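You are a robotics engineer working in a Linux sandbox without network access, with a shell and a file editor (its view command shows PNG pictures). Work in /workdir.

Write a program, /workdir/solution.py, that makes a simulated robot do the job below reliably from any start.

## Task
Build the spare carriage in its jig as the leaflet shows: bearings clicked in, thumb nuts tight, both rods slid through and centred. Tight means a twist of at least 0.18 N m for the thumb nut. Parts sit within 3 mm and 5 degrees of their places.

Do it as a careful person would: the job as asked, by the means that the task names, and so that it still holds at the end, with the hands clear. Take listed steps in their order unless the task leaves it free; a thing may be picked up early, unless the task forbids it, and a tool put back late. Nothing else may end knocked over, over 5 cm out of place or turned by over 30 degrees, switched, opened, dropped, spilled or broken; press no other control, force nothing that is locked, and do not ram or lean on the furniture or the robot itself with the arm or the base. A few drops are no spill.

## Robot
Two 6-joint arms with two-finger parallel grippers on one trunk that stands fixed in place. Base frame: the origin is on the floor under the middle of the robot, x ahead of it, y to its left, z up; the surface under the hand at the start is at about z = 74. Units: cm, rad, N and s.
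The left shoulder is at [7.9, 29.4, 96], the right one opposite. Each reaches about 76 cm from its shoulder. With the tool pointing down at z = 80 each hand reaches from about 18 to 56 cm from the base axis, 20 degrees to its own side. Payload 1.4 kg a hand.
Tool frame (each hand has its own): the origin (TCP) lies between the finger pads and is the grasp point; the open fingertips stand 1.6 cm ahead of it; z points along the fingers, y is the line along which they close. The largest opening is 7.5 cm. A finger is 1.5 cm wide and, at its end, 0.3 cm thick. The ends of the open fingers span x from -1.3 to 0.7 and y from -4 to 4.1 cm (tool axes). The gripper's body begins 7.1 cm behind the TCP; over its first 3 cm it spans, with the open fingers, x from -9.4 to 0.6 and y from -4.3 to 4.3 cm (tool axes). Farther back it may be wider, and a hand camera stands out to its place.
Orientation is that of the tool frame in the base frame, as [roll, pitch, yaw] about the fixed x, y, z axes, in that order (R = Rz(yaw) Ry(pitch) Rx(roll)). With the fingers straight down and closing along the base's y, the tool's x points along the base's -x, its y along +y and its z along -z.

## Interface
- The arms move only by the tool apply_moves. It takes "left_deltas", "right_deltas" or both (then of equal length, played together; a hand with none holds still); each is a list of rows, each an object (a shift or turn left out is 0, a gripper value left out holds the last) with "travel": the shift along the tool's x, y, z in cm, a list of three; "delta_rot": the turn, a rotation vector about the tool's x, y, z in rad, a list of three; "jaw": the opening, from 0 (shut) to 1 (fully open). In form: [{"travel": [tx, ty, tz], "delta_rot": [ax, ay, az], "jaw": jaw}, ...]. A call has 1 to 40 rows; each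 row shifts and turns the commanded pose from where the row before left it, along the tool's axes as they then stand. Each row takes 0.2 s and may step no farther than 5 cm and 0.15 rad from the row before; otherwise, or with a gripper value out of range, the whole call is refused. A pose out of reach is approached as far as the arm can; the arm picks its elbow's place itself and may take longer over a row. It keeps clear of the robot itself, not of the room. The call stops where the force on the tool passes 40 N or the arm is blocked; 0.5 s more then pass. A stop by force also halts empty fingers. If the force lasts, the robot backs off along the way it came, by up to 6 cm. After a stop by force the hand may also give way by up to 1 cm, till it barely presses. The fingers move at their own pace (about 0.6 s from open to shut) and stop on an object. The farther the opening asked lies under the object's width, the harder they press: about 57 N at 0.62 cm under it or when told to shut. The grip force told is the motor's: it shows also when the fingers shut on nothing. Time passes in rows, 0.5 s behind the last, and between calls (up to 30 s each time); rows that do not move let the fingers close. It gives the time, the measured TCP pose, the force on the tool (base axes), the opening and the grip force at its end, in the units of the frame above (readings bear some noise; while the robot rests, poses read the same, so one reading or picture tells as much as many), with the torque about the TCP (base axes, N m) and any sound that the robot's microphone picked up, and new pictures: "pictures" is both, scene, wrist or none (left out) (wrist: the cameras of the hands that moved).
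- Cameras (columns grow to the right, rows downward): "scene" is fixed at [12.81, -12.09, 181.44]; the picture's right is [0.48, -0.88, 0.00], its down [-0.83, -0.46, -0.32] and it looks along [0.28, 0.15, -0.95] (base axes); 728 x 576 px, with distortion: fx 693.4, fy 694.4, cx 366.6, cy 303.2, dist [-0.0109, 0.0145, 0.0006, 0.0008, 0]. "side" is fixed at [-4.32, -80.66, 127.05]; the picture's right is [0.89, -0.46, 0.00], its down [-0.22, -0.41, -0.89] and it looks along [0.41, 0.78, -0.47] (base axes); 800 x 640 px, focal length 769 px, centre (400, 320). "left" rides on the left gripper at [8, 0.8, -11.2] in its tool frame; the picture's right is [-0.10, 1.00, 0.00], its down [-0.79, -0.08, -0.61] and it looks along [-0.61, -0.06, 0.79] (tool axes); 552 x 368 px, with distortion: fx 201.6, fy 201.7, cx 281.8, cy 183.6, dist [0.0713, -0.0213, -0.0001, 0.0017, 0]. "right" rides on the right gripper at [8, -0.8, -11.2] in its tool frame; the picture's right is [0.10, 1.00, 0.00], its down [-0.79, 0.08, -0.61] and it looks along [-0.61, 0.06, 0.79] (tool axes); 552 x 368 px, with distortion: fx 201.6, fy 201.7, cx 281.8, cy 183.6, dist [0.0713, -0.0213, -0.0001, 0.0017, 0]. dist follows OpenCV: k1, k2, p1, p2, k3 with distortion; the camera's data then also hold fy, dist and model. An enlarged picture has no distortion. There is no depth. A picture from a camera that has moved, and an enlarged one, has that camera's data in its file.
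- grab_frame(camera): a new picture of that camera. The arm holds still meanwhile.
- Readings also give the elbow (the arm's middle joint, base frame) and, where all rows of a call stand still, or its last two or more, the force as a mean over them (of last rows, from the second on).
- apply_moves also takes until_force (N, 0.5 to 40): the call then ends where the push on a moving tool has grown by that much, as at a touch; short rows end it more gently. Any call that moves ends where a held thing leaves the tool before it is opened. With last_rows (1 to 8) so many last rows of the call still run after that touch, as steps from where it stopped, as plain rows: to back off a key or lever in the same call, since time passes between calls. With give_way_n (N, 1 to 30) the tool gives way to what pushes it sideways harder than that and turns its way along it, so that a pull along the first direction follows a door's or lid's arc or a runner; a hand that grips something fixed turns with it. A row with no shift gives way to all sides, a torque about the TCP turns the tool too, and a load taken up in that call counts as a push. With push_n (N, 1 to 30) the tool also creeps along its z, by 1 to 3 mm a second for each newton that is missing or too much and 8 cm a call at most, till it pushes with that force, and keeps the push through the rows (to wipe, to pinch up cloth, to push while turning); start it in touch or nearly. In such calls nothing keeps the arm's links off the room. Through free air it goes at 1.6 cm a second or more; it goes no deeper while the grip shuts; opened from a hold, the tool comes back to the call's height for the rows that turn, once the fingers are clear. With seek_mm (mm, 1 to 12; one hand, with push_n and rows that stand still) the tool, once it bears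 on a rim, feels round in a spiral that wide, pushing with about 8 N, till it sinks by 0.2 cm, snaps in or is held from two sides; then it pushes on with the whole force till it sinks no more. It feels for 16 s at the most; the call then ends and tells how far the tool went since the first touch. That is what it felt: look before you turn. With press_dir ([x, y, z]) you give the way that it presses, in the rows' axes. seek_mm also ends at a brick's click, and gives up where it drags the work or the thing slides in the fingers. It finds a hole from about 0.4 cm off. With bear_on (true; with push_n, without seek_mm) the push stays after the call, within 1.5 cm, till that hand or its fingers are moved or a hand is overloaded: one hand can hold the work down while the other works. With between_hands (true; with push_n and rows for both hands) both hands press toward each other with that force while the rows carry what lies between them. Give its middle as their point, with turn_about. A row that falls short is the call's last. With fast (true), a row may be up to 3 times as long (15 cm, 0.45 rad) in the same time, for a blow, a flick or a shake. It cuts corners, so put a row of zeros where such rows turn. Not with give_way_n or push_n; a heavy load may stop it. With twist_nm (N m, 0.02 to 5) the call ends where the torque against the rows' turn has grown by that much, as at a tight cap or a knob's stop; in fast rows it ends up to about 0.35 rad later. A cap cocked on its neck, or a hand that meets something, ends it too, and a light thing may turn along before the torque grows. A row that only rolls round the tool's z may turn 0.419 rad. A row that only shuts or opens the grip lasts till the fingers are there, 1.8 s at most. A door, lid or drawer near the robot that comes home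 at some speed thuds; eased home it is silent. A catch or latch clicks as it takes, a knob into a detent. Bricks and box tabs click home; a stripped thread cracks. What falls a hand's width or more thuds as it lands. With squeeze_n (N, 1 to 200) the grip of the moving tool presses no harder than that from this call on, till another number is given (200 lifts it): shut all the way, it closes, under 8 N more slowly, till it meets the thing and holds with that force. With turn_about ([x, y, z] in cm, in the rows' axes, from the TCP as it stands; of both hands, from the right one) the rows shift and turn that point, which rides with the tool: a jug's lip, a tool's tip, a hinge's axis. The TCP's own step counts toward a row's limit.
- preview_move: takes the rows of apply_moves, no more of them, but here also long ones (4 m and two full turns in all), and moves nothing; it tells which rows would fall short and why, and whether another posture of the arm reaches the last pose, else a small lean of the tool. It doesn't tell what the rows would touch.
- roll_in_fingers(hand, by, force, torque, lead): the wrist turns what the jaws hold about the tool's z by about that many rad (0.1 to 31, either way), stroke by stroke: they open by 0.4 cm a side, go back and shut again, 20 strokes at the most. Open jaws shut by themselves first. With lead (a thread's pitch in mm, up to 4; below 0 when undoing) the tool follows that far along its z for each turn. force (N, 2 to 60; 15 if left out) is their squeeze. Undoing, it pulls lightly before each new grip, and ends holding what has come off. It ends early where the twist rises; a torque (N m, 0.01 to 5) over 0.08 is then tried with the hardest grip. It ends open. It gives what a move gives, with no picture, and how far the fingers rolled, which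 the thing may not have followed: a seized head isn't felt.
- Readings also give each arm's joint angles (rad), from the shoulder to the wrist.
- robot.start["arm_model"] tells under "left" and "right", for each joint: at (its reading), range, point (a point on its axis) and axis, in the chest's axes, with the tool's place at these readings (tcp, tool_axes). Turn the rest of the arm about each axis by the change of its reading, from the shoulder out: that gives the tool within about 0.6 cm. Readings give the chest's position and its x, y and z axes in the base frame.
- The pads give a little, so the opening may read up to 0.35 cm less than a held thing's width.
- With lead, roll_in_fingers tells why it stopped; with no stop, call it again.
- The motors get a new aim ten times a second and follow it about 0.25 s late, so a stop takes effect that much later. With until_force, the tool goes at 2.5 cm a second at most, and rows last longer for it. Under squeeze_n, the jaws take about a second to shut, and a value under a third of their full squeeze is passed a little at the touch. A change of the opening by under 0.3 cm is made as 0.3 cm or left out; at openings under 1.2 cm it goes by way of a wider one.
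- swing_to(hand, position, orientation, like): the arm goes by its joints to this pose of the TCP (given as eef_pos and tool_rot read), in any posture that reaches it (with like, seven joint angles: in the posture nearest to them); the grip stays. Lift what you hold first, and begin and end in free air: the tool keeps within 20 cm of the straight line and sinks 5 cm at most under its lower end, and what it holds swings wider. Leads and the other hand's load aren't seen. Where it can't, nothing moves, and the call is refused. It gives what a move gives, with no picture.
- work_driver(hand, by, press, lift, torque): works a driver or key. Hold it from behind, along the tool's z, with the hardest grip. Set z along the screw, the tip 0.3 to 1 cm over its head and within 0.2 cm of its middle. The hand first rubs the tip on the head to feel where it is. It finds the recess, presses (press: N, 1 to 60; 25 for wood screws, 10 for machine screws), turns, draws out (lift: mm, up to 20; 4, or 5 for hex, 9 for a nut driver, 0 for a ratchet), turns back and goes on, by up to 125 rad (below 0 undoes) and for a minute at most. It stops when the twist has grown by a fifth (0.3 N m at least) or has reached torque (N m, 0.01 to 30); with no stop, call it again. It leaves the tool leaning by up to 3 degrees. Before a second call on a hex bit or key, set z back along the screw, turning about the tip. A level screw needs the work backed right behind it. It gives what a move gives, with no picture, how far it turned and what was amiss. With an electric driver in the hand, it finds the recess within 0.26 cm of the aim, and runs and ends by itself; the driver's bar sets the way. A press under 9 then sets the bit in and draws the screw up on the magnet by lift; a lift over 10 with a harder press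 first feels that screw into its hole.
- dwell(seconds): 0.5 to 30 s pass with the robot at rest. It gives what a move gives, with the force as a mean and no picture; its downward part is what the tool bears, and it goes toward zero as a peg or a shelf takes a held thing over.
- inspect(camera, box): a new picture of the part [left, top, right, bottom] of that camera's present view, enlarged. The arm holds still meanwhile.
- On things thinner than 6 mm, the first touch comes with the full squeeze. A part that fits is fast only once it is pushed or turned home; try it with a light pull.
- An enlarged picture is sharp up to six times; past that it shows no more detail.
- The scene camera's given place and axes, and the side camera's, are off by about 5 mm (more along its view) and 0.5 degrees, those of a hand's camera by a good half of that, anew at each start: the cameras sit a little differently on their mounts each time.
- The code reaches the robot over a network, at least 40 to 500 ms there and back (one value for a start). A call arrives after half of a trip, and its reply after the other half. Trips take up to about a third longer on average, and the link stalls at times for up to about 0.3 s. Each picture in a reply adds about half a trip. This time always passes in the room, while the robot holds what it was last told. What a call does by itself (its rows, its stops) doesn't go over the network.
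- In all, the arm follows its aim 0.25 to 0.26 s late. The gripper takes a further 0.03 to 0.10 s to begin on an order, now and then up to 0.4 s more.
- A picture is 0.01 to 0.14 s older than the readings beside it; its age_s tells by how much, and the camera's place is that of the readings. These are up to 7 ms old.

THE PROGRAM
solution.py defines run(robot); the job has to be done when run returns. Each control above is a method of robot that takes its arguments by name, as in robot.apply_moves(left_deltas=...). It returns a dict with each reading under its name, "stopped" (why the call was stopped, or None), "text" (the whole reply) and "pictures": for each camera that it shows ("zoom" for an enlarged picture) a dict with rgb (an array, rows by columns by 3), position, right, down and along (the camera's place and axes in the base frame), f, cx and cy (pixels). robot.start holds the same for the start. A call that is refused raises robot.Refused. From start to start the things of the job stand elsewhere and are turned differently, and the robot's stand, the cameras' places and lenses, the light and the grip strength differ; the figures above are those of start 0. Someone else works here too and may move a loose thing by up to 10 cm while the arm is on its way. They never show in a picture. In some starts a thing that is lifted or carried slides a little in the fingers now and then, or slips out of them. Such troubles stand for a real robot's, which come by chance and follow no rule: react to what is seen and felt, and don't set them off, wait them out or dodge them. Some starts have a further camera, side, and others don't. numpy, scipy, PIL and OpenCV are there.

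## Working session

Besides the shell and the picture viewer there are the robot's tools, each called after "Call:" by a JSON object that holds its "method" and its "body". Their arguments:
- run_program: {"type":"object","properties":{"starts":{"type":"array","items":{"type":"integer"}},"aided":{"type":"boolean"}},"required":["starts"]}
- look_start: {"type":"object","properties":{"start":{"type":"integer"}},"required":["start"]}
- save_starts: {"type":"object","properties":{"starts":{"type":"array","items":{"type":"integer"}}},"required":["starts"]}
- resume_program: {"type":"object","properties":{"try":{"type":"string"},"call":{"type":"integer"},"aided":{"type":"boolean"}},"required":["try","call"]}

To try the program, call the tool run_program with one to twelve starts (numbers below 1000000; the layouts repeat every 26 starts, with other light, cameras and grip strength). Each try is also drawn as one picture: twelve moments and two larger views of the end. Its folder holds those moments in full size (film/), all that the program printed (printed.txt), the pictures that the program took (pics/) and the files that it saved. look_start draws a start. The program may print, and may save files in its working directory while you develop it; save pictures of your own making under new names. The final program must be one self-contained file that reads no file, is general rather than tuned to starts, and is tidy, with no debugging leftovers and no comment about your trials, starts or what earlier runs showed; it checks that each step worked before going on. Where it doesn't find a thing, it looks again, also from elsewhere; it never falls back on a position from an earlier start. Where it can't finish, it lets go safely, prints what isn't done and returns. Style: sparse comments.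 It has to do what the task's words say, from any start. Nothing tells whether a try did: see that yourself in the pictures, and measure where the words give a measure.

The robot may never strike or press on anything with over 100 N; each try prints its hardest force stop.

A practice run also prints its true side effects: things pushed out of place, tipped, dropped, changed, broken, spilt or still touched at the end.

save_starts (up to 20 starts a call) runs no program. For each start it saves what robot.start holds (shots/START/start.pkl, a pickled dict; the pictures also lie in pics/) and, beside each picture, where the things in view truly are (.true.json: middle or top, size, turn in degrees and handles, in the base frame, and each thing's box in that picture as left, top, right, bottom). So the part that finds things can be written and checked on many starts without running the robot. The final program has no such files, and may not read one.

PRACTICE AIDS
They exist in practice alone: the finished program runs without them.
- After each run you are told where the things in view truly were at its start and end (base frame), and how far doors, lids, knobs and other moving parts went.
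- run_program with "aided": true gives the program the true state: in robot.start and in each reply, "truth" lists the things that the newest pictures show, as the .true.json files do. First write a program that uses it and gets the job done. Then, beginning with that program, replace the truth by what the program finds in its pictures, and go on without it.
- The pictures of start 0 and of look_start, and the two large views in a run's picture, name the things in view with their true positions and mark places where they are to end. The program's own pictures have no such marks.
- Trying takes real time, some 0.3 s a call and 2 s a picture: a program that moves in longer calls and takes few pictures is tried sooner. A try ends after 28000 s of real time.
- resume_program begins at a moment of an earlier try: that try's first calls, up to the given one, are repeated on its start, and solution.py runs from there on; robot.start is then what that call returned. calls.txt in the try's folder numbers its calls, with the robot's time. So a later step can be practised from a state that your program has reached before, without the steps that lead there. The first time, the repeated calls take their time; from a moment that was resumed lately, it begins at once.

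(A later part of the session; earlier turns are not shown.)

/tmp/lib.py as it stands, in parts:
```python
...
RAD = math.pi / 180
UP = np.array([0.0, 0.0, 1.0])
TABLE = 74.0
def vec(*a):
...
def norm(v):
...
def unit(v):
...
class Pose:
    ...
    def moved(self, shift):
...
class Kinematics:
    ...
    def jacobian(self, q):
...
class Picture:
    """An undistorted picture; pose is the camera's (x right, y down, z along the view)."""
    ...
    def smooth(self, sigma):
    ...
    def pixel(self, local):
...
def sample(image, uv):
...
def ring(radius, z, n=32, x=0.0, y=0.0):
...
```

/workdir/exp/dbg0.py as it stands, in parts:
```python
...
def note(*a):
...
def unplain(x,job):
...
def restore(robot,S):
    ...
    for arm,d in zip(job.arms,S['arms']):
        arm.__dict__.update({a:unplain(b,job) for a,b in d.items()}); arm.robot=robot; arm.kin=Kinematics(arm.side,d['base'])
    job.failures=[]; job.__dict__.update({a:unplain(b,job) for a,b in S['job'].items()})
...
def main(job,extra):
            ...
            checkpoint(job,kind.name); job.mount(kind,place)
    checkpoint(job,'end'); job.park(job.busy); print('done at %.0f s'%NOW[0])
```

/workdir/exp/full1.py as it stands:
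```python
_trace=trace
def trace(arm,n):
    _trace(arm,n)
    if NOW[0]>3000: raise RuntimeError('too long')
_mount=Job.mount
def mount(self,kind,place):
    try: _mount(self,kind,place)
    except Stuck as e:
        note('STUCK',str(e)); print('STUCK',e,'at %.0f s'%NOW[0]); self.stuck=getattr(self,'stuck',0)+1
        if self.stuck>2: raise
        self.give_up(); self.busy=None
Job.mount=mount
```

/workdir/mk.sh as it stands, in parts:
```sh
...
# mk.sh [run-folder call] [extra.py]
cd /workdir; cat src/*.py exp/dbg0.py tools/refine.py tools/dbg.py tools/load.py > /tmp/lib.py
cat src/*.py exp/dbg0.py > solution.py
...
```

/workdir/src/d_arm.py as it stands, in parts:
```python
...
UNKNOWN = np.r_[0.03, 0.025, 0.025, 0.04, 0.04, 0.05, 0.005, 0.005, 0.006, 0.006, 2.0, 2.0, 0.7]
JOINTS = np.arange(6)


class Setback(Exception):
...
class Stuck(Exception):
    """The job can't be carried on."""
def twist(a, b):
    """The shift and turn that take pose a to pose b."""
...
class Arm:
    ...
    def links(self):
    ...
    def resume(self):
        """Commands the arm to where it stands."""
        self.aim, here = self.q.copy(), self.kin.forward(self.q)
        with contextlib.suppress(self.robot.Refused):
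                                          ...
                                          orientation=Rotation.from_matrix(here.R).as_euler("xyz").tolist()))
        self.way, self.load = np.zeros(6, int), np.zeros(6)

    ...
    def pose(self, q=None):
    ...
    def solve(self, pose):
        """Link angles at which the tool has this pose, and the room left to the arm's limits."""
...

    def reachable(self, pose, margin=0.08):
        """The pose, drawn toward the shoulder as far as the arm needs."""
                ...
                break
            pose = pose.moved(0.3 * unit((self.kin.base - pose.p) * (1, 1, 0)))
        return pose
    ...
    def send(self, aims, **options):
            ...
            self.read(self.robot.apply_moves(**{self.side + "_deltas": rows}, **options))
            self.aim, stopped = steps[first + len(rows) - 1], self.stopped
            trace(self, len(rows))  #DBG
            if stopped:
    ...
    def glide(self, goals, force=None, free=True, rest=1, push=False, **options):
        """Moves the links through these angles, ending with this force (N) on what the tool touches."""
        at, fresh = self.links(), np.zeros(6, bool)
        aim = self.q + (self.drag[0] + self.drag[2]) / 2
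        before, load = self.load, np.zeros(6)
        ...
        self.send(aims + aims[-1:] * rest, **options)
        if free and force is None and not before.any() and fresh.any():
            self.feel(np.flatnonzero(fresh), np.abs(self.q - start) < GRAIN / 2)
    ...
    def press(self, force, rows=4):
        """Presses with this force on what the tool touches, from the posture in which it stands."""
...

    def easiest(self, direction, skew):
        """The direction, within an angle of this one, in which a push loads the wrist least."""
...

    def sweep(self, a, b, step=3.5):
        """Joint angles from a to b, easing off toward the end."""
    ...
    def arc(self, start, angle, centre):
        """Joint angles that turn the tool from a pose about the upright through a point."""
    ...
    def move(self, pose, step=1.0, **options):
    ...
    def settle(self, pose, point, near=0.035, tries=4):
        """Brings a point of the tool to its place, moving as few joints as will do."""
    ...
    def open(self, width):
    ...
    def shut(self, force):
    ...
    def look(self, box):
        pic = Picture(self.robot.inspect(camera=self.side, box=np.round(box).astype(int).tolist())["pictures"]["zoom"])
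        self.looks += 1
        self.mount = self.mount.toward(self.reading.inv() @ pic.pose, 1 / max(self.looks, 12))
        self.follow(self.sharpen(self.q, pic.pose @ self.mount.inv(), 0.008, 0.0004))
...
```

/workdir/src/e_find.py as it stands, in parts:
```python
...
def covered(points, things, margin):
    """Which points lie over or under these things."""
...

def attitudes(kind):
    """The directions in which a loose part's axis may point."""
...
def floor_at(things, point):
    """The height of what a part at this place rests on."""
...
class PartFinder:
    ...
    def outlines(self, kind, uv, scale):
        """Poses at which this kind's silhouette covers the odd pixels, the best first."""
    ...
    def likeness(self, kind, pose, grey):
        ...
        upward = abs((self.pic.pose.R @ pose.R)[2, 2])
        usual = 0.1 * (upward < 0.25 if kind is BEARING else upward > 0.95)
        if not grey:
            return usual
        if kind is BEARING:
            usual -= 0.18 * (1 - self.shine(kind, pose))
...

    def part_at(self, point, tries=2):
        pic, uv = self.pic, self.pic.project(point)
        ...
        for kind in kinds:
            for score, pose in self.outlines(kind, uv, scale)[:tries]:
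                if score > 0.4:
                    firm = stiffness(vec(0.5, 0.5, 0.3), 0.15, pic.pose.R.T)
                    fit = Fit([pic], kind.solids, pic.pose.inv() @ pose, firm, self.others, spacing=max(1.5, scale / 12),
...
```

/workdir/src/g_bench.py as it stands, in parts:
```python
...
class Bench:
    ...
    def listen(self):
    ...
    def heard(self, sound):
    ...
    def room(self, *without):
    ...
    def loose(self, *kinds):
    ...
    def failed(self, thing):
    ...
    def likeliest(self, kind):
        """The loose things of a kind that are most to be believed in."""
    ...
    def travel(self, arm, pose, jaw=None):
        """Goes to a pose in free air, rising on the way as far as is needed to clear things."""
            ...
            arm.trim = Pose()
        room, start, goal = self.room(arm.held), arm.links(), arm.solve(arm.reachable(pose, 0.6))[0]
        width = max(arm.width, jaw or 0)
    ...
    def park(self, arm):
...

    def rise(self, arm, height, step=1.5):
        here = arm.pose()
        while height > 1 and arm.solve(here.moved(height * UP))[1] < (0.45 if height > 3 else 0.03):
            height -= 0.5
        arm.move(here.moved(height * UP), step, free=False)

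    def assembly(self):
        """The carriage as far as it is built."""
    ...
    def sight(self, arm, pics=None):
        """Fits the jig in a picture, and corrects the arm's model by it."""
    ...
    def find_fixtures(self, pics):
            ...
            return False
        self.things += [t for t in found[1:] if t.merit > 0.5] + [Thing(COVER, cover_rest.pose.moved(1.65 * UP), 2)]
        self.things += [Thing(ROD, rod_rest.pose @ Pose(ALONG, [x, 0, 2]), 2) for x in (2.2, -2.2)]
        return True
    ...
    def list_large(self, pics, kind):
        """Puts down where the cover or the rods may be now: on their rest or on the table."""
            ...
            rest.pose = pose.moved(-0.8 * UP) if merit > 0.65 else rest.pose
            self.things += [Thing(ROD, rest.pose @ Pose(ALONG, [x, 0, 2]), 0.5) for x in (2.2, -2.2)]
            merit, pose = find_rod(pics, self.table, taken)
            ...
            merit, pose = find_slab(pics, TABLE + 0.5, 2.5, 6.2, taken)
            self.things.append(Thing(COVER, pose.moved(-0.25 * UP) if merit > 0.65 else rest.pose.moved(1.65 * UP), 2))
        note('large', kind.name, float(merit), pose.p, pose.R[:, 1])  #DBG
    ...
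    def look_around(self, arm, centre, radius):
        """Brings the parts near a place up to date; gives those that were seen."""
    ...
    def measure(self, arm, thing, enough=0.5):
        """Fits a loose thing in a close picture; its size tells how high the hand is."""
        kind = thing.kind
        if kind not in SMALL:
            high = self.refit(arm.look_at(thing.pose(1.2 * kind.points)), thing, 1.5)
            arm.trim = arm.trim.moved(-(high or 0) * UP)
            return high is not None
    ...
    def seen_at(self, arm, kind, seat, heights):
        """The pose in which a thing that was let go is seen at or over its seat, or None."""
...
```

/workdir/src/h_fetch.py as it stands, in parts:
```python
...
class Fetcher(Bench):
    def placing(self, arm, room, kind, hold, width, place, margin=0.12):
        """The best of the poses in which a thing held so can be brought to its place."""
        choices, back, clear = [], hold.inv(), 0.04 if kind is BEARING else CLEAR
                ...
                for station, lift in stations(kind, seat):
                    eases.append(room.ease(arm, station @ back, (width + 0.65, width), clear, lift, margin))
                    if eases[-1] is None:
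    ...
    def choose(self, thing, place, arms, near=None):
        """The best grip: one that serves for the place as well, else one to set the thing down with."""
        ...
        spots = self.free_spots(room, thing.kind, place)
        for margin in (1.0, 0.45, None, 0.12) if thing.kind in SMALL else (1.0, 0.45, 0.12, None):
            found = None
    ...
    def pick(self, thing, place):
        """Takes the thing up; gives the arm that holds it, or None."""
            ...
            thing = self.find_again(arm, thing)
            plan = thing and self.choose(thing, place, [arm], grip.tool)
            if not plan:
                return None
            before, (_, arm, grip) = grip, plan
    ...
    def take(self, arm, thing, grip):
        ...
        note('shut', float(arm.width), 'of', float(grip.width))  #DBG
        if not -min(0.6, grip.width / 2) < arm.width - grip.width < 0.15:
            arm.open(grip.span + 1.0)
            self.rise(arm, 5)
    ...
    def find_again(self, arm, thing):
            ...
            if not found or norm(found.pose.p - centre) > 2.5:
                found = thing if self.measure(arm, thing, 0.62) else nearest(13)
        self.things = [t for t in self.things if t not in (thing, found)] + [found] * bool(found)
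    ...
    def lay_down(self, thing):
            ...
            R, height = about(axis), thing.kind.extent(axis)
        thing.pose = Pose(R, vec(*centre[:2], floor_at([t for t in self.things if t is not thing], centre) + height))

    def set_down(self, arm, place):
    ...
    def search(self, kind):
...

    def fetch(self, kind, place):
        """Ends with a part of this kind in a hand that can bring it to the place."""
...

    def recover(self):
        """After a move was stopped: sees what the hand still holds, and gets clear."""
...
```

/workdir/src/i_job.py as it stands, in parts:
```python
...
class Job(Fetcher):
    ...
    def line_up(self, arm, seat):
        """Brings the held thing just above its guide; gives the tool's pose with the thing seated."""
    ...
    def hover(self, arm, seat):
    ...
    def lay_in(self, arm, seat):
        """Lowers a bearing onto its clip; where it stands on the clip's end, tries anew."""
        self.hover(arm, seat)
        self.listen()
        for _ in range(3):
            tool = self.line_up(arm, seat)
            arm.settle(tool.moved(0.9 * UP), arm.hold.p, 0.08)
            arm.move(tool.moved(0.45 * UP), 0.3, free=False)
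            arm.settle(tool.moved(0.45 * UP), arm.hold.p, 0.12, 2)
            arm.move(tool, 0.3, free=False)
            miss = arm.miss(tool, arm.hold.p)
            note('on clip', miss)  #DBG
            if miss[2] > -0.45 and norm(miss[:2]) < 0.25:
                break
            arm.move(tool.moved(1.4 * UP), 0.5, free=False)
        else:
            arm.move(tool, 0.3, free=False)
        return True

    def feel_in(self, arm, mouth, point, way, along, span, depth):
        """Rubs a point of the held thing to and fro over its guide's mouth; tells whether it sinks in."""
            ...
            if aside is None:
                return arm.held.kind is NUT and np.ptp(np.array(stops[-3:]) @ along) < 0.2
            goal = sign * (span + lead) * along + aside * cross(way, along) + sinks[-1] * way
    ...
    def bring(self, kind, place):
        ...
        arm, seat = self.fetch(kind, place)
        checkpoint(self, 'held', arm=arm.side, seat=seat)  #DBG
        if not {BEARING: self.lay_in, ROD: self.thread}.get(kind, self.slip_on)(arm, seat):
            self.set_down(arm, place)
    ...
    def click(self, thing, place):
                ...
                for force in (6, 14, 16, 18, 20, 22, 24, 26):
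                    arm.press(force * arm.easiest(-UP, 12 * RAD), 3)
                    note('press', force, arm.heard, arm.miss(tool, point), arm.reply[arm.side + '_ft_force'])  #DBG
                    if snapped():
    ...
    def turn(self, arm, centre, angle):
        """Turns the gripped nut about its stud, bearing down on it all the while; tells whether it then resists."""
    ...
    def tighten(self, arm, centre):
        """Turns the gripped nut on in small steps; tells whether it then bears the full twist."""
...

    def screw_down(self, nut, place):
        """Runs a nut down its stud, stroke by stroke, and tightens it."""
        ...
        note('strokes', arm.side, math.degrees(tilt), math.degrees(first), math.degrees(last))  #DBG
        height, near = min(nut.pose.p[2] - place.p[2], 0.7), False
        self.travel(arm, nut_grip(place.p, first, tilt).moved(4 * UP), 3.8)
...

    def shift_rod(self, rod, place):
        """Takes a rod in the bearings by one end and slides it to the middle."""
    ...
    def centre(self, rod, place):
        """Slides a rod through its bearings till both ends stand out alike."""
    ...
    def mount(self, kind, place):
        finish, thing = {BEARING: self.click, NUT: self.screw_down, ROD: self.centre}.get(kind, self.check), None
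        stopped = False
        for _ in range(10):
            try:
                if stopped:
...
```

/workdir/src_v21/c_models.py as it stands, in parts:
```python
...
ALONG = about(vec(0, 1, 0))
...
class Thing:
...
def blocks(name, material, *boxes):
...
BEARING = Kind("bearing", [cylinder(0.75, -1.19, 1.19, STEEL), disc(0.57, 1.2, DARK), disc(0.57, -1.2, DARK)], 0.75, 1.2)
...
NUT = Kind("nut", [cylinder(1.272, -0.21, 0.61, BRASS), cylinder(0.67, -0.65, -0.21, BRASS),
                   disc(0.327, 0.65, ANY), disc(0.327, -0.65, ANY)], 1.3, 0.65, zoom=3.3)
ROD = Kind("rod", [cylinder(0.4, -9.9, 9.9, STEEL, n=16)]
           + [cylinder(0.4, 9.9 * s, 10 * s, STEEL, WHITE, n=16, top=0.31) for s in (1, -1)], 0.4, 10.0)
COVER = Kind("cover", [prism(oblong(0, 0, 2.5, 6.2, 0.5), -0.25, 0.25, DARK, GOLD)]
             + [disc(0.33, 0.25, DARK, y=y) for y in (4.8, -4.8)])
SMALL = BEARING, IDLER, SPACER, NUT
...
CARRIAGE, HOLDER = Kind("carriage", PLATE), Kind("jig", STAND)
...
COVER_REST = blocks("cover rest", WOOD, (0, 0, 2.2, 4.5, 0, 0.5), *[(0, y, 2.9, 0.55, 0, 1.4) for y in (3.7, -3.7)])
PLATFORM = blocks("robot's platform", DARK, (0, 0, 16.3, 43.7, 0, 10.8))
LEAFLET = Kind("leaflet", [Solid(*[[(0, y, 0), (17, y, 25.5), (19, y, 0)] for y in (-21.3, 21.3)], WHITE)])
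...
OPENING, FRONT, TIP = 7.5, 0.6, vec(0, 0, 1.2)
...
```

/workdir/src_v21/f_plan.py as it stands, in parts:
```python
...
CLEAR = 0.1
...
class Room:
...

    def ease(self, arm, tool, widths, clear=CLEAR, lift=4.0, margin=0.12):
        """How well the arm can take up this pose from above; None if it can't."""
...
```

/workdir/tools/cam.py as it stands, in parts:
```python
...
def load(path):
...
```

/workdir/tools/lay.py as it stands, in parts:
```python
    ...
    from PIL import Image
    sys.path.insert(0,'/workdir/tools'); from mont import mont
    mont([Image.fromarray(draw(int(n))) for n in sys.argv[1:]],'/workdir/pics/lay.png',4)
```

```bash
cd /workdir && cp -r src src_v22 && cat > /tmp/p1.py <<'E'
import sys; sys.path.insert(0,'/workdir/tools')
from ed import *
# ---- arm
sub('d_arm.py','''        """Commands the arm to where it stands."""
''','''        """Commands the arm to where it stands; the errors of the calls since then add up."""
''')
sub('d_arm.py',"self.way, self.load = np.zeros(6, int), np.zeros(6)","self.way, self.load, self.calls = np.zeros(6, int), np.zeros(6), 0")
sub('d_arm.py',"            self.aim, stopped = steps[first + len(rows) - 1], self.stopped\n","            self.aim, stopped, self.calls = steps[first + len(rows) - 1], self.stopped, self.calls + 1\n")
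sub('d_arm.py','''        at, fresh = self.links(), np.zeros(6, bool)
''','''        free = free and force is None and not self.load.any()
        if free and len(goals) > 3 and self.calls > 18:
            self.resume()
        at, fresh = self.links(), np.zeros(6, bool)
''')
sub('d_arm.py',"        if free and force is None and not before.any() and fresh.any():","        if free and fresh.any():")
sub('d_arm.py','''            pose = pose.moved(0.3 * unit((self.kin.base - pose.p) * (1, 1, 0)))''','''            pose = pose.moved(min(0.5, margin - spare + 0.05) * unit((self.kin.base - pose.p) * (1, 1, 0)))''')
sub('d_arm.py',"def reachable(self, pose, margin=0.08):","def reachable(self, pose, margin=SPARE):")
sub('d_arm.py',"JOINTS = np.arange(6)\n","JOINTS = np.arange(6)\nSPARE = 0.55                                              # cm of reach; a straighter elbow misreads forces\n")
between('d_arm.py',"    def easiest(self, direction, skew):","    def sweep(",'''    def easiest(self, force):
        """A push that presses down with this force, leaning as far as it takes to spare the wrist."""
        J = self.kin.jacobian(self.links())[:3, 3:].T
        lean = np.r_[np.linalg.lstsq(J[:, :2], J[:, 2], rcond=None)[0], 0]
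        pushes = [force * (unit(lean) * min(norm(lean), math.tan(skew * RAD)) - UP) for skew in range(12, 31)]
        return next((push for push in pushes if np.abs(J @ push).max() < 105), pushes[-1])

''')
sub('d_arm.py','''        pic = Picture(self.robot.inspect(camera=self.side, box=np.round(box).astype(int).tolist())["pictures"]["zoom"])
        self.looks += 1
''','''        reply = self.robot.inspect(camera=self.side, box=np.round(box).astype(int).tolist())
        pic = Picture(reply["pictures"]["zoom"])
        self.heard += reply.get("heard") or ""
        self.looks += 1
''')
# ---- finder
sub('e_find.py','''def attitudes(kind):''','''def nut_bore(pic, pose):
    """How clearly a nut's bore, in a plain face, is seen where this pose puts it: from 0 to 1."""
    facing, light = -unit(pose.p) @ pose.R[:, 2], np.log(pic.smooth(0.8) + 8)
    bore, around = (sample(light, pic.pixel(pose(ring(r, top if facing > 0 else -bottom, 24))))
                    for r, top, bottom in ((0.18, 0.65, 0.58), (0.53, 0.65, 0.65)))
    face = np.median(around, 0)
    contrast = np.percentile(np.linalg.norm(bore - face, axis=1), 40)
    return contrast / (contrast + np.percentile(np.linalg.norm(around - face, axis=1), 85) + 0.1) if abs(facing) > 0.25 else 0.6


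def attitudes(kind):''')
sub('e_find.py','''        usual = 0.1 * (upward < 0.25 if kind is BEARING else upward > 0.95)
''','''        usual = 0.1 * (upward < 0.25 if kind is BEARING else upward > 0.95)
        if kind is NUT and self.pic.f / pose.p[2] > 25:
            usual += 0.6 * (nut_bore(self.pic, pose) - 0.8)
''')
sub('e_find.py',"    def part_at(self, point, tries=2):","    def part_at(self, point):")
sub('e_find.py','''            for score, pose in self.outlines(kind, uv, scale)[:tries]:
                if score > 0.4:
''','''            for rank, (score, pose) in enumerate(self.outlines(kind, uv, scale)):
                if score > 0.4 and (rank < 2 or kinds == [NUT] and scale > 25 and all(t.merit < 2 for t in found)):
''')
# ---- planning
sub('f_plan.py',"clear=CLEAR, lift=4.0, margin=0.12):","clear=CLEAR, lift=4.0, margin=SPARE):")
sub('g_bench.py',"arm.solve(arm.reachable(pose, 0.6))[0]","arm.solve(arm.reachable(pose, 0.7))[0]")
between('g_bench.py',"    def rise(self, arm","    def assembly(",'''    def rise(self, arm, height, step=1.5):
        above = lambda: arm.reachable(arm.pose().moved(height * UP))
        while height > 1 and arm.solve(above())[1] < 0.03:
            height -= 0.5
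        arm.move(above(), step, free=False)

''')
sub('h_fetch.py',"def placing(self, arm, room, kind, hold, width, place, margin=0.12):","def placing(self, arm, room, kind, hold, width, place, margin, short=0.0):")
sub('h_fetch.py','''"""The best of the poses in which a thing held so can be brought to its place."""''','''"""The best of the poses in which a thing held so can be brought to its place, or so far short of it."""''')
sub('h_fetch.py',"room.ease(arm, station @ back, (width","room.ease(arm, (station @ back).moved(short * UP), (width")
sub('h_fetch.py',"(1.0, 0.45, None, 0.12) if thing.kind in SMALL else (1.0, 0.45, 0.12, None):","(1.0, 0.6, None, 0.3) if thing.kind in SMALL else (1.0, 0.6, 0.3, None):")
sub('h_fetch.py','''            plan = thing and self.choose(thing, place, [arm], grip.tool)
            if not plan:
''','''            plan = thing and not self.fast(thing, place) and self.choose(thing, place, [arm], grip.tool)
            if not plan:
''')
sub('h_fetch.py',"        if not -min(0.6, grip.width / 2) < arm.width - grip.width < 0.15:\n","        if not -min(0.6, grip.width / 2) < arm.width - grip.width < 0.15 or thing.kind is BEARING and self.heard(\"snap\"):\n")
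sub('h_fetch.py',"found = thing if self.measure(arm, thing, 0.62) else nearest(13)","found = thing if self.measure(arm, thing, 0.45 if covered(centre, self.loose(CARRIAGE), 0) else 0.62) else nearest(13)")
sub('h_fetch.py','''        thing.pose = Pose(R, vec(*centre[:2], floor_at([t for t in self.things if t is not thing], centre) + height))
''','''        if any(covered(centre, [rest], 0) for rest in self.loose({ROD: ROD_REST, COVER: COVER_REST}.get(thing.kind))):
            thing.pose = Pose(R, vec(*centre[:2], TABLE + RESTS[thing.kind]))
        else:
            thing.pose = Pose(R, vec(*centre[:2], floor_at([t for t in self.things if t is not thing], centre) + height))
''')
sub('c_models.py','PLATFORM = blocks(','RESTS = {COVER: 1.65, ROD: 2.0}      # heights at which these lie on their rests\nPLATFORM = blocks(')
sub('g_bench.py',"Thing(COVER, cover_rest.pose.moved(1.65 * UP), 2)","Thing(COVER, cover_rest.pose.moved(RESTS[COVER] * UP), 2)")
sub('g_bench.py',"rod_rest.pose @ Pose(ALONG, [x, 0, 2]), 2)","rod_rest.pose @ Pose(ALONG, [x, 0, RESTS[ROD]]), 2)")
sub('g_bench.py',"rest.pose @ Pose(ALONG, [x, 0, 2]), 0.5)","rest.pose @ Pose(ALONG, [x, 0, RESTS[ROD]]), 0.5)")
sub('g_bench.py',"else rest.pose.moved(1.65 * UP), 2)","else rest.pose.moved(RESTS[COVER] * UP), 2)")
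sub('h_fetch.py','''            if kind not in SMALL:
                self.list_large(''','''            if kind not in SMALL:
                self.failures = []
                self.list_large(''')
between('h_fetch.py',"    def fetch(self, kind, place):","    def recover(",'''    def lodged(self, kind, place):
        """A thing that sits on this place's guide already, or None."""
        return next((t for t in self.loose(kind) if all(arm.held is not t for arm in self.arms)
                     and norm((t.pose.p - place.p)[:2]) < 0.7 and abs(t.pose.R[:, 2] @ place.R[:, 2]) > 0.95), None)

    def fast(self, thing, place):
        """Whether a thing must not be lifted, since the plate would come up with it."""
        return thing is self.lodged(thing.kind, place) and (thing.kind is NUT or thing.kind is BEARING and self.heard("snap"))

    def fetch(self, kind, place):
        """Ends with a part of this kind in a hand that can bring it to the place, or with one lodged there."""
        searches = 0
        for _ in range(16):
            arm, lodged = next((a for a in self.arms if a.held), None), self.lodged(kind, place)
            things = [lodged] if lodged else [t for t in self.likeliest(kind) if self.failed(t) < 3]
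            if arm:
                found = not lodged and self.placing(arm, self.room(arm.held), kind, arm.hold, arm.width + 0.1, place,
                                                    0.25, 0.2 * (kind is BEARING))
                if found:
                    return arm, found[1]
                self.set_down(arm, place)
            elif lodged and (self.failed(lodged) or self.fast(lodged, place)):
                self.failures = []
                return None, None
            elif things:
                thing = min(things, key=lambda t: norm(t.pose.p - place.p) + 20 * self.failed(t))
                self.failures.append(thing.pose.p)
                if self.pick(thing, place):
                    self.failures.pop()
            elif searches < 3:
                searches += 1
                self.search(kind)
        raise Stuck("no " + kind.name + " could be " + ("fetched" if things else "found"))

''')
# ---- job
between('i_job.py',"        self.hover(arm, seat)\n        self.listen()","    def feel_in(",'''        self.hover(arm, seat)
        for more in (True, True, False):
            tool = self.line_up(arm, seat)
            arm.settle(tool.moved(0.9 * UP), arm.hold.p, 0.08)
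            arm.move(tool.moved(0.45 * UP), 0.3, free=False)
            arm.settle(tool.moved(0.45 * UP), arm.hold.p, 0.12, 2)
            arm.move(tool, 0.3, free=False)
            miss = arm.miss(tool, arm.hold.p)
            note('on clip', miss)  #DBG
            if miss[2] > (-0.3 if more else -0.7) and norm(miss[:2]) < (0.25 if more else 0.6):
                return True
            arm.move(tool.moved(1.4 * UP), 0.5, free=False)
        self.rise(arm, 3, 1.0)
        if self.seen_at(arm, BEARING, seat, (0, 0.2)):
            self.things.append(Thing(BEARING, seat, 2))
        return False

''')
sub('i_job.py',"return arm.held.kind is NUT and np.ptp(","return arm.held.kind is NUT and sinks[-1] > 0.1 and np.ptp(")
sub('i_job.py','''        checkpoint(self, 'held', arm=arm.side, seat=seat)  #DBG
''','''        if not arm:
            return self.lodged(kind, place)
        checkpoint(self, 'held', arm=arm.side, seat=seat)  #DBG
''')
sub('i_job.py',"arm.press(force * arm.easiest(-UP, 12 * RAD), 3)","arm.press(arm.easiest(force), 3)")
sub('i_job.py',"note('press', force, arm.heard, arm.miss(tool, point), arm.reply[arm.side + '_ft_force'])","note('press', force, arm.heard, arm.miss(tool, point), arm.reply[arm.side + '_ft_force'], arm.aim - arm.q)")
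between('i_job.py',"        height, near = min(nut.pose.p[2]","    def shift_rod(",'''        height, near, misses = min(nut.pose.p[2] - place.p[2], 0.7), False, 0
        self.travel(arm, nut_grip(place.p, first, tilt).moved(4 * UP), 3.8)
        self.sight(arm)
        arm.move(nut_grip(place.p, first, tilt).moved(2 * UP))
        for _ in range(math.ceil(75 / (first - last))):
            seen = self.seen_at(arm, NUT, place, (height, height + 0.3, height - 0.3))
            height = np.clip(seen.p[2] - place.p[2] if seen else height - 0.02 * (first - last), 0, 1.2)
            nut.pose = place.moved(height * UP)
            self.close_on(arm, nut_grip(nut.pose.p, first, tilt))
            misses = misses + 1 if arm.width < 2 else 0
            tight = not misses and near and self.tighten(arm, nut.pose.p)
            heading = lambda: (first + last) / 2 + twist(nut_grip(nut.pose.p, (first + last) / 2, tilt), arm.pose())[5]
            if not misses and not tight:
                near = self.turn(arm, nut.pose.p, last - heading()) or height < 0.15
            arm.press(0 * UP, 2)
            arm.open(3.8)
            if tight or misses > (1 if seen else 0):
                self.rise(arm, 4, 1.0)
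                if not tight and not seen:
                    self.things.remove(nut)
                    self.look_around(arm, place.p, 8)
                return tight
            now = heading()
            arm.glide(arm.arc(nut_grip(nut.pose.p, now, tilt), first - now, nut.pose.p))
        raise Stuck("a nut does not get tight")

''')
sub('i_job.py','''    def screw_down(self, nut, place):''','''    def close_on(self, arm, tool):
        for _ in range(3):
            if arm.pose().gap(tool)[0] > 0.6:
                arm.move(tool, 0.5)
            arm.settle(tool, TIP, 0.15, 2)
            if norm(arm.miss(tool, TIP)) < 0.3:
                break
            arm.resume()
        arm.shut(45)
        note('regrip', arm.miss(tool, TIP), float(arm.width))  #DBG

    def screw_down(self, nut, place):''')
sub('i_job.py','''        stopped = False
        for _ in range(10):''','''        stopped = False
        self.listen()
        for _ in range(10):''')
sub('exp/dbg0.py',"checkpoint(job,'end'); job.park(job.busy);","checkpoint(job,'end'); job.busy and job.park(job.busy);")
sub('exp/dbg0.py',"arm.__dict__.update({a:unplain(b,job) for a,b in d.items()});","arm.calls=0; arm.__dict__.update({a:unplain(b,job) for a,b in d.items()});")
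E
python /tmp/p1.py && ./mk.sh exp/full1.py && grep -n "reachable" src/*.py && cat tools/mock.py
```

```text
src/d_arm.py:97:    def reachable(self, pose, margin=SPARE):
src/g_bench.py:70:        room, start, goal = self.room(arm.held), arm.links(), arm.solve(arm.reachable(pose, 0.7))[0]
src/g_bench.py:102:        above = lambda: arm.reachable(arm.pose().moved(height * UP))
src/h_fetch.py:218:        arm.move(arm.reachable(tool.moved(2 * UP)))
src/h_fetch.py:335:            arm.move(arm.reachable(arm.pose().moved(-2.5 * (arm.pose() @ arm.hold).R[:, 2])), 0.5, free=False)
src/i_job.py:127:        arm.move(arm.reachable(at(-3)), 1.0)
src/i_job.py:147:        arm.move(arm.reachable(at(-3)), 0.6)
src/i_job.py:364:            view = arm.reachable(Pose(self.jig.R @ tool_axes(0, tilt * RAD), place.p + height * UP))
"""mock.py RUN [call] [steps]: runs the job's logic from a saved state on an ideal robot, without vision"""
exec(open('/tmp/lib.py').read())
import sys,inspect as _i
class Fake:
    def __init__(s,job): s.job=job; s.t=0; s.real={a.side:a.q.copy() for a in job.arms}; s.q={a.side:a.aim.copy() for a in job.arms}; s.w={a.side:a.width for a in job.arms}; s.calls=0; s.pics=0; s.stop={a.side:0 for a in job.arms}
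    Refused=Exception
    def reply(s,**k):
        r=dict(stopped=None,text='time',time=s.t,**k); s.calls+=1; NOW[1]+=1; s.t+=1
        for a in s.job.arms:
            q=s.real[a.side]; T=a.kin.forward(q)
            r.update({a.side+'_eef_pos':T.p,a.side+'_tool_rot':Rotation.from_matrix(T.R).as_euler('xyz'),a.side+'_joint angles':np.insert(q,2,0),a.side+'_grip_width':s.w[a.side],a.side+'_grasp_force':0,a.side+'_ft_force':[0,0,0],a.side+'_moment':[0,0,.5]})
            if norm(a.load)>.15: r['heard']='snap'
        return r
    def apply_moves(s,**k):
        for a in s.job.arms:
            rows=k.get(a.side+'_deltas')
            if rows:
                assert len(rows)<=40; T=a.kin.forward(s.q[a.side])
                for r in rows:
                    assert norm(r['travel'])<=5 and norm(r['delta_rot'])<=.15; T=T@Pose(rot(r['delta_rot']),r['travel']); s.t+=.2
                    q,reach=a.kin.inverse(T)
                    if reach<0 or (q<LIMITS[:,0]).any() or (q>LIMITS[:,1]).any(): note('!! OUT OF RANGE',q,reach)
                    if not a.load.any() or r is rows[-1]: s.real[a.side]=np.clip(s.real[a.side],q-a.load-DRAG,q-a.load+DRAG)
                s.q[a.side]=q; s.w[a.side]=max(rows[-1]['jaw']*7.5,s.stop[a.side]); s.stop[a.side]*=rows[-1]['jaw']==0
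        return s.reply()
    def swing_to(s,**k):
        a=getattr(s.job,k['hand']); s.q[a.side]=a.aim.copy(); a.way=a.way*0; a.load=a.load*0; return s.reply()
    def dwell(s,**k): return s.reply()
class FakePic(Picture):
    def __init__(s,arm,box):
        s.w,s.h=552,372; s.f=arm.lens['f']*552/(box[2]-box[0]); s.c=vec(276,186); s.pose=arm.camera(); s.hand=([],Pose()); s.n=0; s.links=arm.links()
def look(arm,box): arm.robot.pics+=1; NOW[1]+=1; return FakePic(arm,box)
Arm.look=look
class Fit:
    def __init__(s,pics,solids,pose,firm,*a,**k): s.pose,s.support,s.count,s.information,s.outlines=pose,.9,500,firm,[]
slide=lambda pic,solids,pose,*a,**k:pose
snap=lambda *a:None
rod_end=lambda *a:(0.,50.)
rod_tip=lambda *a:np.zeros(3)
checkpoint=lambda job,tag,**k:note('CHECKPOINT',tag)
class PartFinder:
    def __init__(s,pic,things,*a): s.things=things
    def shows(s,p): return False
    def parts(s):
        out=[Thing(t.kind,t.pose,t.merit) for t in s.things if t.kind in SMALL and not t.mounted]
        for t in out: t.info=[0]; t.fit=None
        return out
_shut=Arm.shut
def shut(arm,force):
    f=_i.stack()[1].frame.f_locals; arm.robot.stop[arm.side]=f['grip'].width-.05 if 'grip' in f else 2.55; _shut(arm,force)
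Arm.shut=shut
_turn=Job.turn
Job.turn=lambda *a,**k:_turn(*a,**k) or True
if __name__=='__main__':
    job,pics,L=loadrun(sys.argv[1],int(sys.argv[2]) if len(sys.argv)>2 else None)
    if len(sys.argv)>3: STEPS=[STEPS[i] for i in eval(sys.argv[3])]
    robot=Fake(job)
    for a in job.arms: a.robot=robot; a.heard=''
    t0=time.time()
    try: main(job,{})
    except Exception:
        import traceback; note(traceback.format_exc())
    open('/tmp/mock.txt','w').write('\n'.join(LOG)); print('\n'.join(l[:200] for l in LOG if any(k in l for k in('!!','plan','Traceback','stage','strokes','click','shift','rake','NOT','SETB','CHECKPOINT end')))); print(LOG[-1]); print('calls',robot.calls,'pics',robot.pics,'t',robot.t,'cpu',time.time()-t0)
```

```bash
cd /workdir && for k in idler spacer cover; do echo $k; grep -h "seen at $k" runs/02[12]*/log.txt | sed 's/.*seen at [a-z]* //' | cut -c1-46 | awk '{printf "%s%s", $0, (NR%4?" | ":"\n")}'; echo; done; python tools/mock.py 021_start3120 49 | cut -c1-150 | tail -32
```

```text
idler
[0.91 0.43 0.45] 237 [ 0.04 -0.01 -0.   -0.    | [0.86 0.84 0.34] 214 [-0.04  0.   -0.11  1.72  | [0.89 0.89 0.4 ] 212 [-0.05 -0.07  0.05 -0.18  | [0.89 0.13 0.42] 248 [ 0.01  0.04  0.02  0.06 
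[0.89 0.1  0.2 ] 238 [-0.05 -0.04  0.06  0.18  | [0.89 0.09 0.2 ] 237 [ 0.07 -0.03  0.01  0.01  | [0.85 0.07 0.42] 252 [-0.    0.02 -0.01 -0.1   | [0.82 0.11 0.26] 265 [ 0.09 -0.06  0.06 -0.08 
[0.87 0.87 0.16] 253 [ 0.01 -0.06  0.07 -0.11  | [0.86 0.87 0.11] 251 [ 0.03  0.02  0.19 -0.17  | [0.9  0.41 0.41] 241 [-0.02  0.    0.1  -0.14  | [0.88 0.15 0.19] 254 [-0.01 -0.02  0.08 -0.09 
[0.89 0.1  0.44] 241 [-0.14 -0.09  0.06  0.09  | [0.93 0.08 0.38] 234 [-0.02  0.01  0.05  0.09  | [0.78 0.1  0.18] 243 [-0.02  0.    0.14 -0.17  | [0.9  0.13 0.22] 250 [-0.02  0.06  0.14  0.07 
[0.77 0.35 0.14] 161 [ 0.03 -0.03  0.13  0.01  | [0.89 0.88 0.25] 223 [-0.14 -0.07  0.13  0.    | [0.88 0.88 0.87] 208 [-0.2   0.04  0.03 -0.11  | [0.85 0.43 0.11] 235 [-0.01 -0.08  0.1  -0.17 
[0.9  0.91 0.4 ] 230 [ 0.03  0.06  0.03  0.2   | [0.84 0.12 0.19] 231 [ 0.01 -0.07 -0.02 -0.27  | [0.88 0.08 0.38] 238 [-0.03  0.07 -0.03  0.1   | [0.89 0.14 0.17] 259 [-0.01 -0.08  0.03 -0.22 
[0.88 0.11 0.37] 232 [-0.09 -0.01  0.02 -0.02  | [0.88 0.88 0.2 ] 234 [-0.01 -0.07  0.13 -0.33  | [0.84 0.84 0.15] 237 [ 0.05 -0.04  0.05  0.08  | [0.88 0.88 0.35] 220 [-0.   -0.05  0.02  0.14 

spacer
[0.95 0.52 0.43] 168 [ 0.08 -0.06  0.05 -0.43  | [0.93 0.49 0.35] 162 [ 0.01 -0.07  0.07 -0.8   | [0.99 0.49 0.38] 153 [ 0.06  0.03 -0.   -0.34  | [0.83 0.48 0.33] 146 [-0.16 -0.05  0.14 -0.   
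[0.93 0.48 0.42] 159 [ 0.06 -0.01 -0.03  0.85  | [0.94 0.44 0.31] 158 [ 0.08  0.08 -0.01  1.1   | [0.88 0.48 0.36] 155 [ 0.03  0.09  0.02  0.51  | [0.84 0.38 0.28] 124 [ 0.06  0.02 -0.06  0.14 
[0.98 0.66 0.41] 127 [ 0.02 -0.02 -0.01 -0.05  | [0.5  0.54 0.42] 96 [-0.01 -0.03 -0.06  1.3  - | [0.94 0.49 0.35] 139 [ 0.05  0.02 -0.02 -0.29  | [0.95 0.46 0.42] 144 [-0.08 -0.08 -0.03  0.5  
[0.97 0.49 0.45] 159 [-0.02 -0.07  0.03 -0.52  | [0.91 0.55 0.44] 159 [-0.01 -0.03  0.16  0.76  | [0.98 0.5  0.47] 160 [-0.05 -0.01  0.1  -0.95  | [1.   0.49 0.31] 138 [-0.04 -0.    0.04  0.26 
[0.98 0.98 0.37] 134 [ 0.07 -0.07  0.14 -0.51  | [0.96 0.49 0.44] 142 [ 0.07 -0.06  0.09 -0.92  | [0.96 0.45 0.35] 149 [-0.14  0.05  0.    0.2   | [0.97 0.48 0.31] 140 [-0.06 -0.01  0.04  0.1  
[0.94 0.63 0.38] 143 [ 0.03 -0.    0.07 -0.26  | [0.93 0.55 0.35] 149 [ 0.07 -0.04  0.09 -0.4   | 
cover
[0.88 0.14 0.18] 211 [ 0.06 -0.02 -0.03  0.13  | [0.82 0.82 0.23] 154 [-0.18 -0.06 -0.04  0.42  | [0.78 0.08 0.1 ] 290 [-0.01 -0.02 -0.12  0.23  | [0.94 0.94 0.17] 173 [ 0.05  0.12  0.12  0.47 
[0.67 0.66 0.29] 42 [-0.02 -0.08  0.   -0.07   | [0.77 0.15 0.1 ] 289 [ 0.14  0.06 -0.08 -0.06  | [0.59 0.18 0.1 ] 337 [0.03 0.07 0.05 1.46 0.35 | [0.75 0.63 0.09] 233 [-0.05  0.06  0.01 -0.11 
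[0.71 0.96 0.7 ] 162 [ 0.11 -0.06  0.23  0.51  | [0.93 0.77 0.34] 187 [-0.13 -0.01 -0.14  0.4   | [0.92 0.91 0.26] 180 [-0.12 -0.02 -0.01 -0.39  | 
   231 c144 plan idler [27.23  9.89 74.7 ] [-0.  0.  1.] right margin 1.00 merit 2.82 z [ 0.04  0.08 -1.  ] y [-0.87  0.5   0.  ]
   235 c146 plan idler [27.23  9.89 74.7 ] [-0.  0.  1.] right margin 1.00 merit 2.82 z [ 0.04  0.08 -1.  ] y [-0.87  0.5   0.  ]
   267 c167 plan idler [59.2  19.75 74.7 ] [ 0. -0.  1.] left margin 1.00 merit 2.47 z [ 0.63 -0.11 -0.77] y [0.17 0.98 0.  ]
   280 c172 plan idler [59.2  19.75 74.7 ] [ 0. -0.  1.] left margin 1.00 merit 2.47 z [ 0.63 -0.11 -0.77] y [0.17 0.98 0.  ]
   308 c193 plan idler [37.91 21.03 74.7 ] [0. 0. 1.] left margin 1.00 merit 2.50 z [ 0.42 -0.07 -0.91] y [0.17 0.98 0.  ]
   314 c195 plan idler [37.91 21.03 74.7 ] [0. 0. 1.] left margin 1.00 merit 2.50 z [ 0.42 -0.07 -0.91] y [0.17 0.98 0.  ]
   343 c217 plan idler [56.9  30.36 74.7 ] [ 0. -0.  1.] left margin 1.00 merit 2.44 z [ 0.57  0.   -0.82] y [0. 1. 0.]
   349 c219 plan idler [56.9  30.36 74.7 ] [ 0. -0.  1.] left margin 1.00 merit 2.44 z [ 0.57  0.   -0.82] y [0. 1. 0.]
   378 c240 plan spacer [ 57.74 -13.51  75.  ] [ 0. -0.  1.] right margin 1.00 merit 2.30 z [ 0.4   0.14 -0.91] y [-0.34  0.94  0.  ]
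   393 c245 plan spacer [ 57.74 -13.51  75.  ] [ 0. -0.  1.] right margin 1.00 merit 2.30 z [ 0.4   0.14 -0.91] y [-0.34  0.94  0.  ]
   420 c266 plan spacer [62.24 12.   75.  ] [-0.  0.  1.] left margin 1.00 merit 2.23 z [ 0.72 -0.13 -0.68] y [0.17 0.98 0.  ]
   433 c270 plan spacer [62.24 12.   75.  ] [-0.  0.  1.] left margin 1.00 merit 2.23 z [ 0.72 -0.13 -0.68] y [0.17 0.98 0.  ]
   462 c291 plan cover [36.5  -0.5  75.65] [0. 0. 1.] right margin 1.00 merit 3.10 z [ 0.  0. -1.] y [-0.98  0.21  0.  ]
   478 c296 plan cover [36.5  -0.5  75.65] [0. 0. 1.] right margin 1.00 merit 3.10 z [ 0.  0. -1.] y [-0.98  0.21  0.  ]
   506 c317 plan nut [65.9  18.81 75.45] [-0.86  0.11  0.51] left margin None merit 3.94 z [ 0.76 -0.1  -0.64] y [0.13 0.99 0.  ]
   520 c321 plan nut [65.9  18.81 75.45] [-0.86  0.11  0.51] left margin None merit 3.94 z [ 0.76 -0.1  -0.64] y [0.13 0.99 0.  ]
   530 c329 stage [31.68  9.39 75.75] [ 0.01 -0.    1.  ]
   546 c336 plan nut [31.54  9.49 74.65] [0. 0. 1.] right margin 1.00 merit 2.81 z [ 0.09  0.15 -0.98] y [-0.87  0.5   0.  ]
   559 c340 plan nut [31.54  9.49 74.65] [0. 0. 1.] right margin 1.00 merit 2.81 z [ 0.09  0.15 -0.98] y [-0.87  0.5   0.  ]
   589 c361 strokes right 10.00 129.80 -70.20
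   631 c380 plan nut [30.39 26.03 75.04] [-0.26 -0.2   0.94] right margin 1.00 merit 2.62 z [ 0.55  0.42 -0.72] y [-0.61  0.79  0.  ]
   637 c382 plan nut [30.39 26.03 75.04] [-0.26 -0.2   0.94] right margin 1.00 merit 2.62 z [ 0.55  0.42 -0.72] y [-0.61  0.79  0.  ]
   669 c403 strokes right 0.00 119.05 -80.95
   709 c422 plan rod [ 39.38 -32.93  76.  ] [-0.26  0.97  0.  ] right margin 1.00 merit 2.75 z [ 0.15 -0.55 -0.82] y [0.97 0.26 0.  ]
   720 c426 plan rod [ 39.38 -32.93  76.  ] [-0.26  0.97  0.  ] right margin 1.00 merit 2.75 z [ 0.15 -0.55 -0.82] y [0.97 0.26 0.  ]
   769 c456 shift right [ 0.    0.57 -0.82] [0.04 6.18 0.  ]
   799 c475 plan rod [ 35.12 -34.07  76.  ] [-0.26  0.97  0.  ] right margin 1.00 merit 2.75 z [ 0.15 -0.55 -0.82] y [0.97 0.26 0.  ]
   806 c478 plan rod [ 35.12 -34.07  76.  ] [-0.26  0.97  0.  ] right margin 1.00 merit 2.75 z [ 0.15 -0.55 -0.82] y [0.97 0.26 0.  ]
   854 c507 shift right [ 0.    0.57 -0.82] [0.04 6.2  0.  ]
   883 c526 CHECKPOINT end
   883 c526 travel right [ 26. -48.  98.] rise 0 least 3.09
calls 383 pics 144 t 889.0000000000376 cpu 42.08851075172424
```

```bash
cd /workdir && ls -la runs/022_start4161 runs/022_start4174 runs/022_start4185 runs/022_start4169 | head -50; du -sh runs; df -h . | tail -1; tail -3 runs/022_start4161/calls.txt runs/022_start4174/calls.txt runs/022_start4185/calls.txt 2>/dev/null | cut -c1-200
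```

```text
runs/022_start4161:
total 584
drwxr-xr-x  4 agent agent   4096 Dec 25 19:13 .
drwxr-xr-x 68 agent agent   4096 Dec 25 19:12 ..
drwxr-xr-x  2 agent agent  36864 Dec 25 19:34 .link
drwxr-xr-x  2 agent agent  20480 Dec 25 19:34 pics
-rw-r--r--  1 agent agent     41 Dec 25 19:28 printed.txt
-rw-r--r--  1 agent agent 129999 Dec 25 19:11 solution.py
-rw-r--r--  1 agent agent 385647 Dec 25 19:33 states.pkl

runs/022_start4169:
total 293592
drwxr-xr-x  4 agent agent      4096 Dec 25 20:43 .
drwxr-xr-x 68 agent agent      4096 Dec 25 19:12 ..
-rw-r--r--  1 agent agent     34811 Jan  1  1970 calls.txt
drwxr-xr-x  2 agent agent      4096 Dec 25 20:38 film
-rw-r--r--  1 agent agent   1275649 Jan  1  1970 film.png
-rw-r--r--  1 agent agent 297782495 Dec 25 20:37 log.pkl
-rw-r--r--  1 agent agent     67371 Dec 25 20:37 log.txt
drwxr-xr-x  2 agent agent     36864 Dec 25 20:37 pics
-rw-r--r--  1 agent agent       169 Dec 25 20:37 printed.txt
-rw-r--r--  1 agent agent    129999 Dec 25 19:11 solution.py
-rw-r--r--  1 agent agent    633057 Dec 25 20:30 states.pkl
-rw-r--r--  1 agent agent    642012 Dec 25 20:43 trace.pkl

runs/022_start4174:
total 536
drwxr-xr-x  4 agent agent   4096 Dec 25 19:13 .
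drwxr-xr-x 68 agent agent   4096 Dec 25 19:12 ..
drwxr-xr-x  2 agent agent  36864 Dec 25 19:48 .link
drwxr-xr-x  2 agent agent  20480 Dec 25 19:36 pics
-rw-r--r--  1 agent agent      0 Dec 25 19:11 printed.txt
-rw-r--r--  1 agent agent 129999 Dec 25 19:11 solution.py
-rw-r--r--  1 agent agent 344884 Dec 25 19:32 states.pkl

runs/022_start4185:
total 596
drwxr-xr-x  4 agent agent   4096 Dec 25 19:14 .
drwxr-xr-x 68 agent agent   4096 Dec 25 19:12 ..
drwxr-xr-x  2 agent agent  32768 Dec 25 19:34 .link
drwxr-xr-x  2 agent agent  12288 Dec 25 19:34 pics
-rw-r--r--  1 agent agent      0 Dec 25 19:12 printed.txt
-rw-r--r--  1 agent agent 129999 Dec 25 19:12 solution.py
-rw-r--r--  1 agent agent 419835 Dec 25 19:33 states.pkl
6.2G	runs
/dev/vda        252G  8.5G   73G  11% /
```

```bash
cd /workdir && ls -la --time-style=+%H:%M runs/022*/log.txt | awk '{print $6,$7}'; ls runs/022_start4169/pics | head -5; ls runs/022_start4169/pics | wc -l; du -sh runs/022_start4169/pics runs/022_start4161/.link; free -m; dmesg 2>/dev/null | tail -5; python - <<'E'
import pickle
for n in (4161,4174,4185):
    S=pickle.load(open(f'/workdir/runs/022_start{n}/states.pkl','rb')); print(n,[(c,S[c]['tag'],round(S[c]['t'])) for c in sorted(S)][-8:], S[min(S)]['job']['jig'][2])
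E
```

```text
20:18 runs/022_start4162/log.txt
20:04 runs/022_start4163/log.txt
19:15 runs/022_start4165/log.txt
20:37 runs/022_start4169/log.txt
20:31 runs/022_start4170/log.txt
20:40 runs/022_start4171/log.txt
20:14 runs/022_start4176/log.txt
20:21 runs/022_start4178/log.txt
20:22 runs/022_start4182/log.txt
000_left.json
000_left.png
000_right.json
000_right.png
000_scene.json
964
120M	runs/022_start4169/pics
4.7M	runs/022_start4161/.link
               total        used        free      shared  buff/cache   available
Mem:            3984         360        3284          13         575        3623
Swap:              0           0           0
4161 [(519, 'let go', 832), (520, 'idler', 832), (533, 'held', 854), (545, 'let go', 873), (546, 'spacer', 873), (559, 'held', 900), (575, 'let go', 924), (576, 'spacer', 924)] [ 56.83199099 -15.94495539  76.3       ]
4174 [(513, 'let go', 850), (514, 'idler', 850), (524, 'held', 867), (539, 'let go', 888), (540, 'spacer', 888), (558, 'held', 921), (573, 'let go', 943), (574, 'spacer', 943)] [ 57.39993087 -10.77088026  76.3       ]
4185 [(443, 'let go', 768), (444, 'spacer', 768), (457, 'held', 791), (470, 'let go', 815), (471, 'cover', 815), (487, 'held', 847), (502, 'let go', 870), (503, 'nut', 870)] [53.05645795 -0.91107409 76.3       ]
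```

```bash
cd /workdir && ls runs/022_start4169/pics | sed -n '7,14p;960,964p'; python - <<'E'
import pickle,glob,numpy as np
from PIL import Image
L=pickle.load(open('/workdir/runs/022_start4163/log.pkl','rb'))['pics']
fs=sorted(glob.glob('/workdir/runs/022_start4163/pics/*zoom*.png')); print(len(L),len(fs),fs[:2],fs[-1])
print([np.abs(np.array(Image.open(fs[i]).convert('RGB')).astype(int)-L[i]['rgb']).max() for i in (0,5,100,len(L)-1)])
E
```

```text
000_side.json
000_side.png
003_zoom.json
003_zoom.png
004_zoom.json
004_zoom.png
010_zoom.json
010_zoom.png
986_zoom.png
988_zoom.json
988_zoom.png
989_zoom.json
989_zoom.png
365 365 ['/workdir/runs/022_start4163/pics/003_zoom.png', '/workdir/runs/022_start4163/pics/004_zoom.png'] /workdir/runs/022_start4163/pics/999_zoom.png
[np.int64(0), np.int64(0), np.int64(248), np.int64(236)]
```

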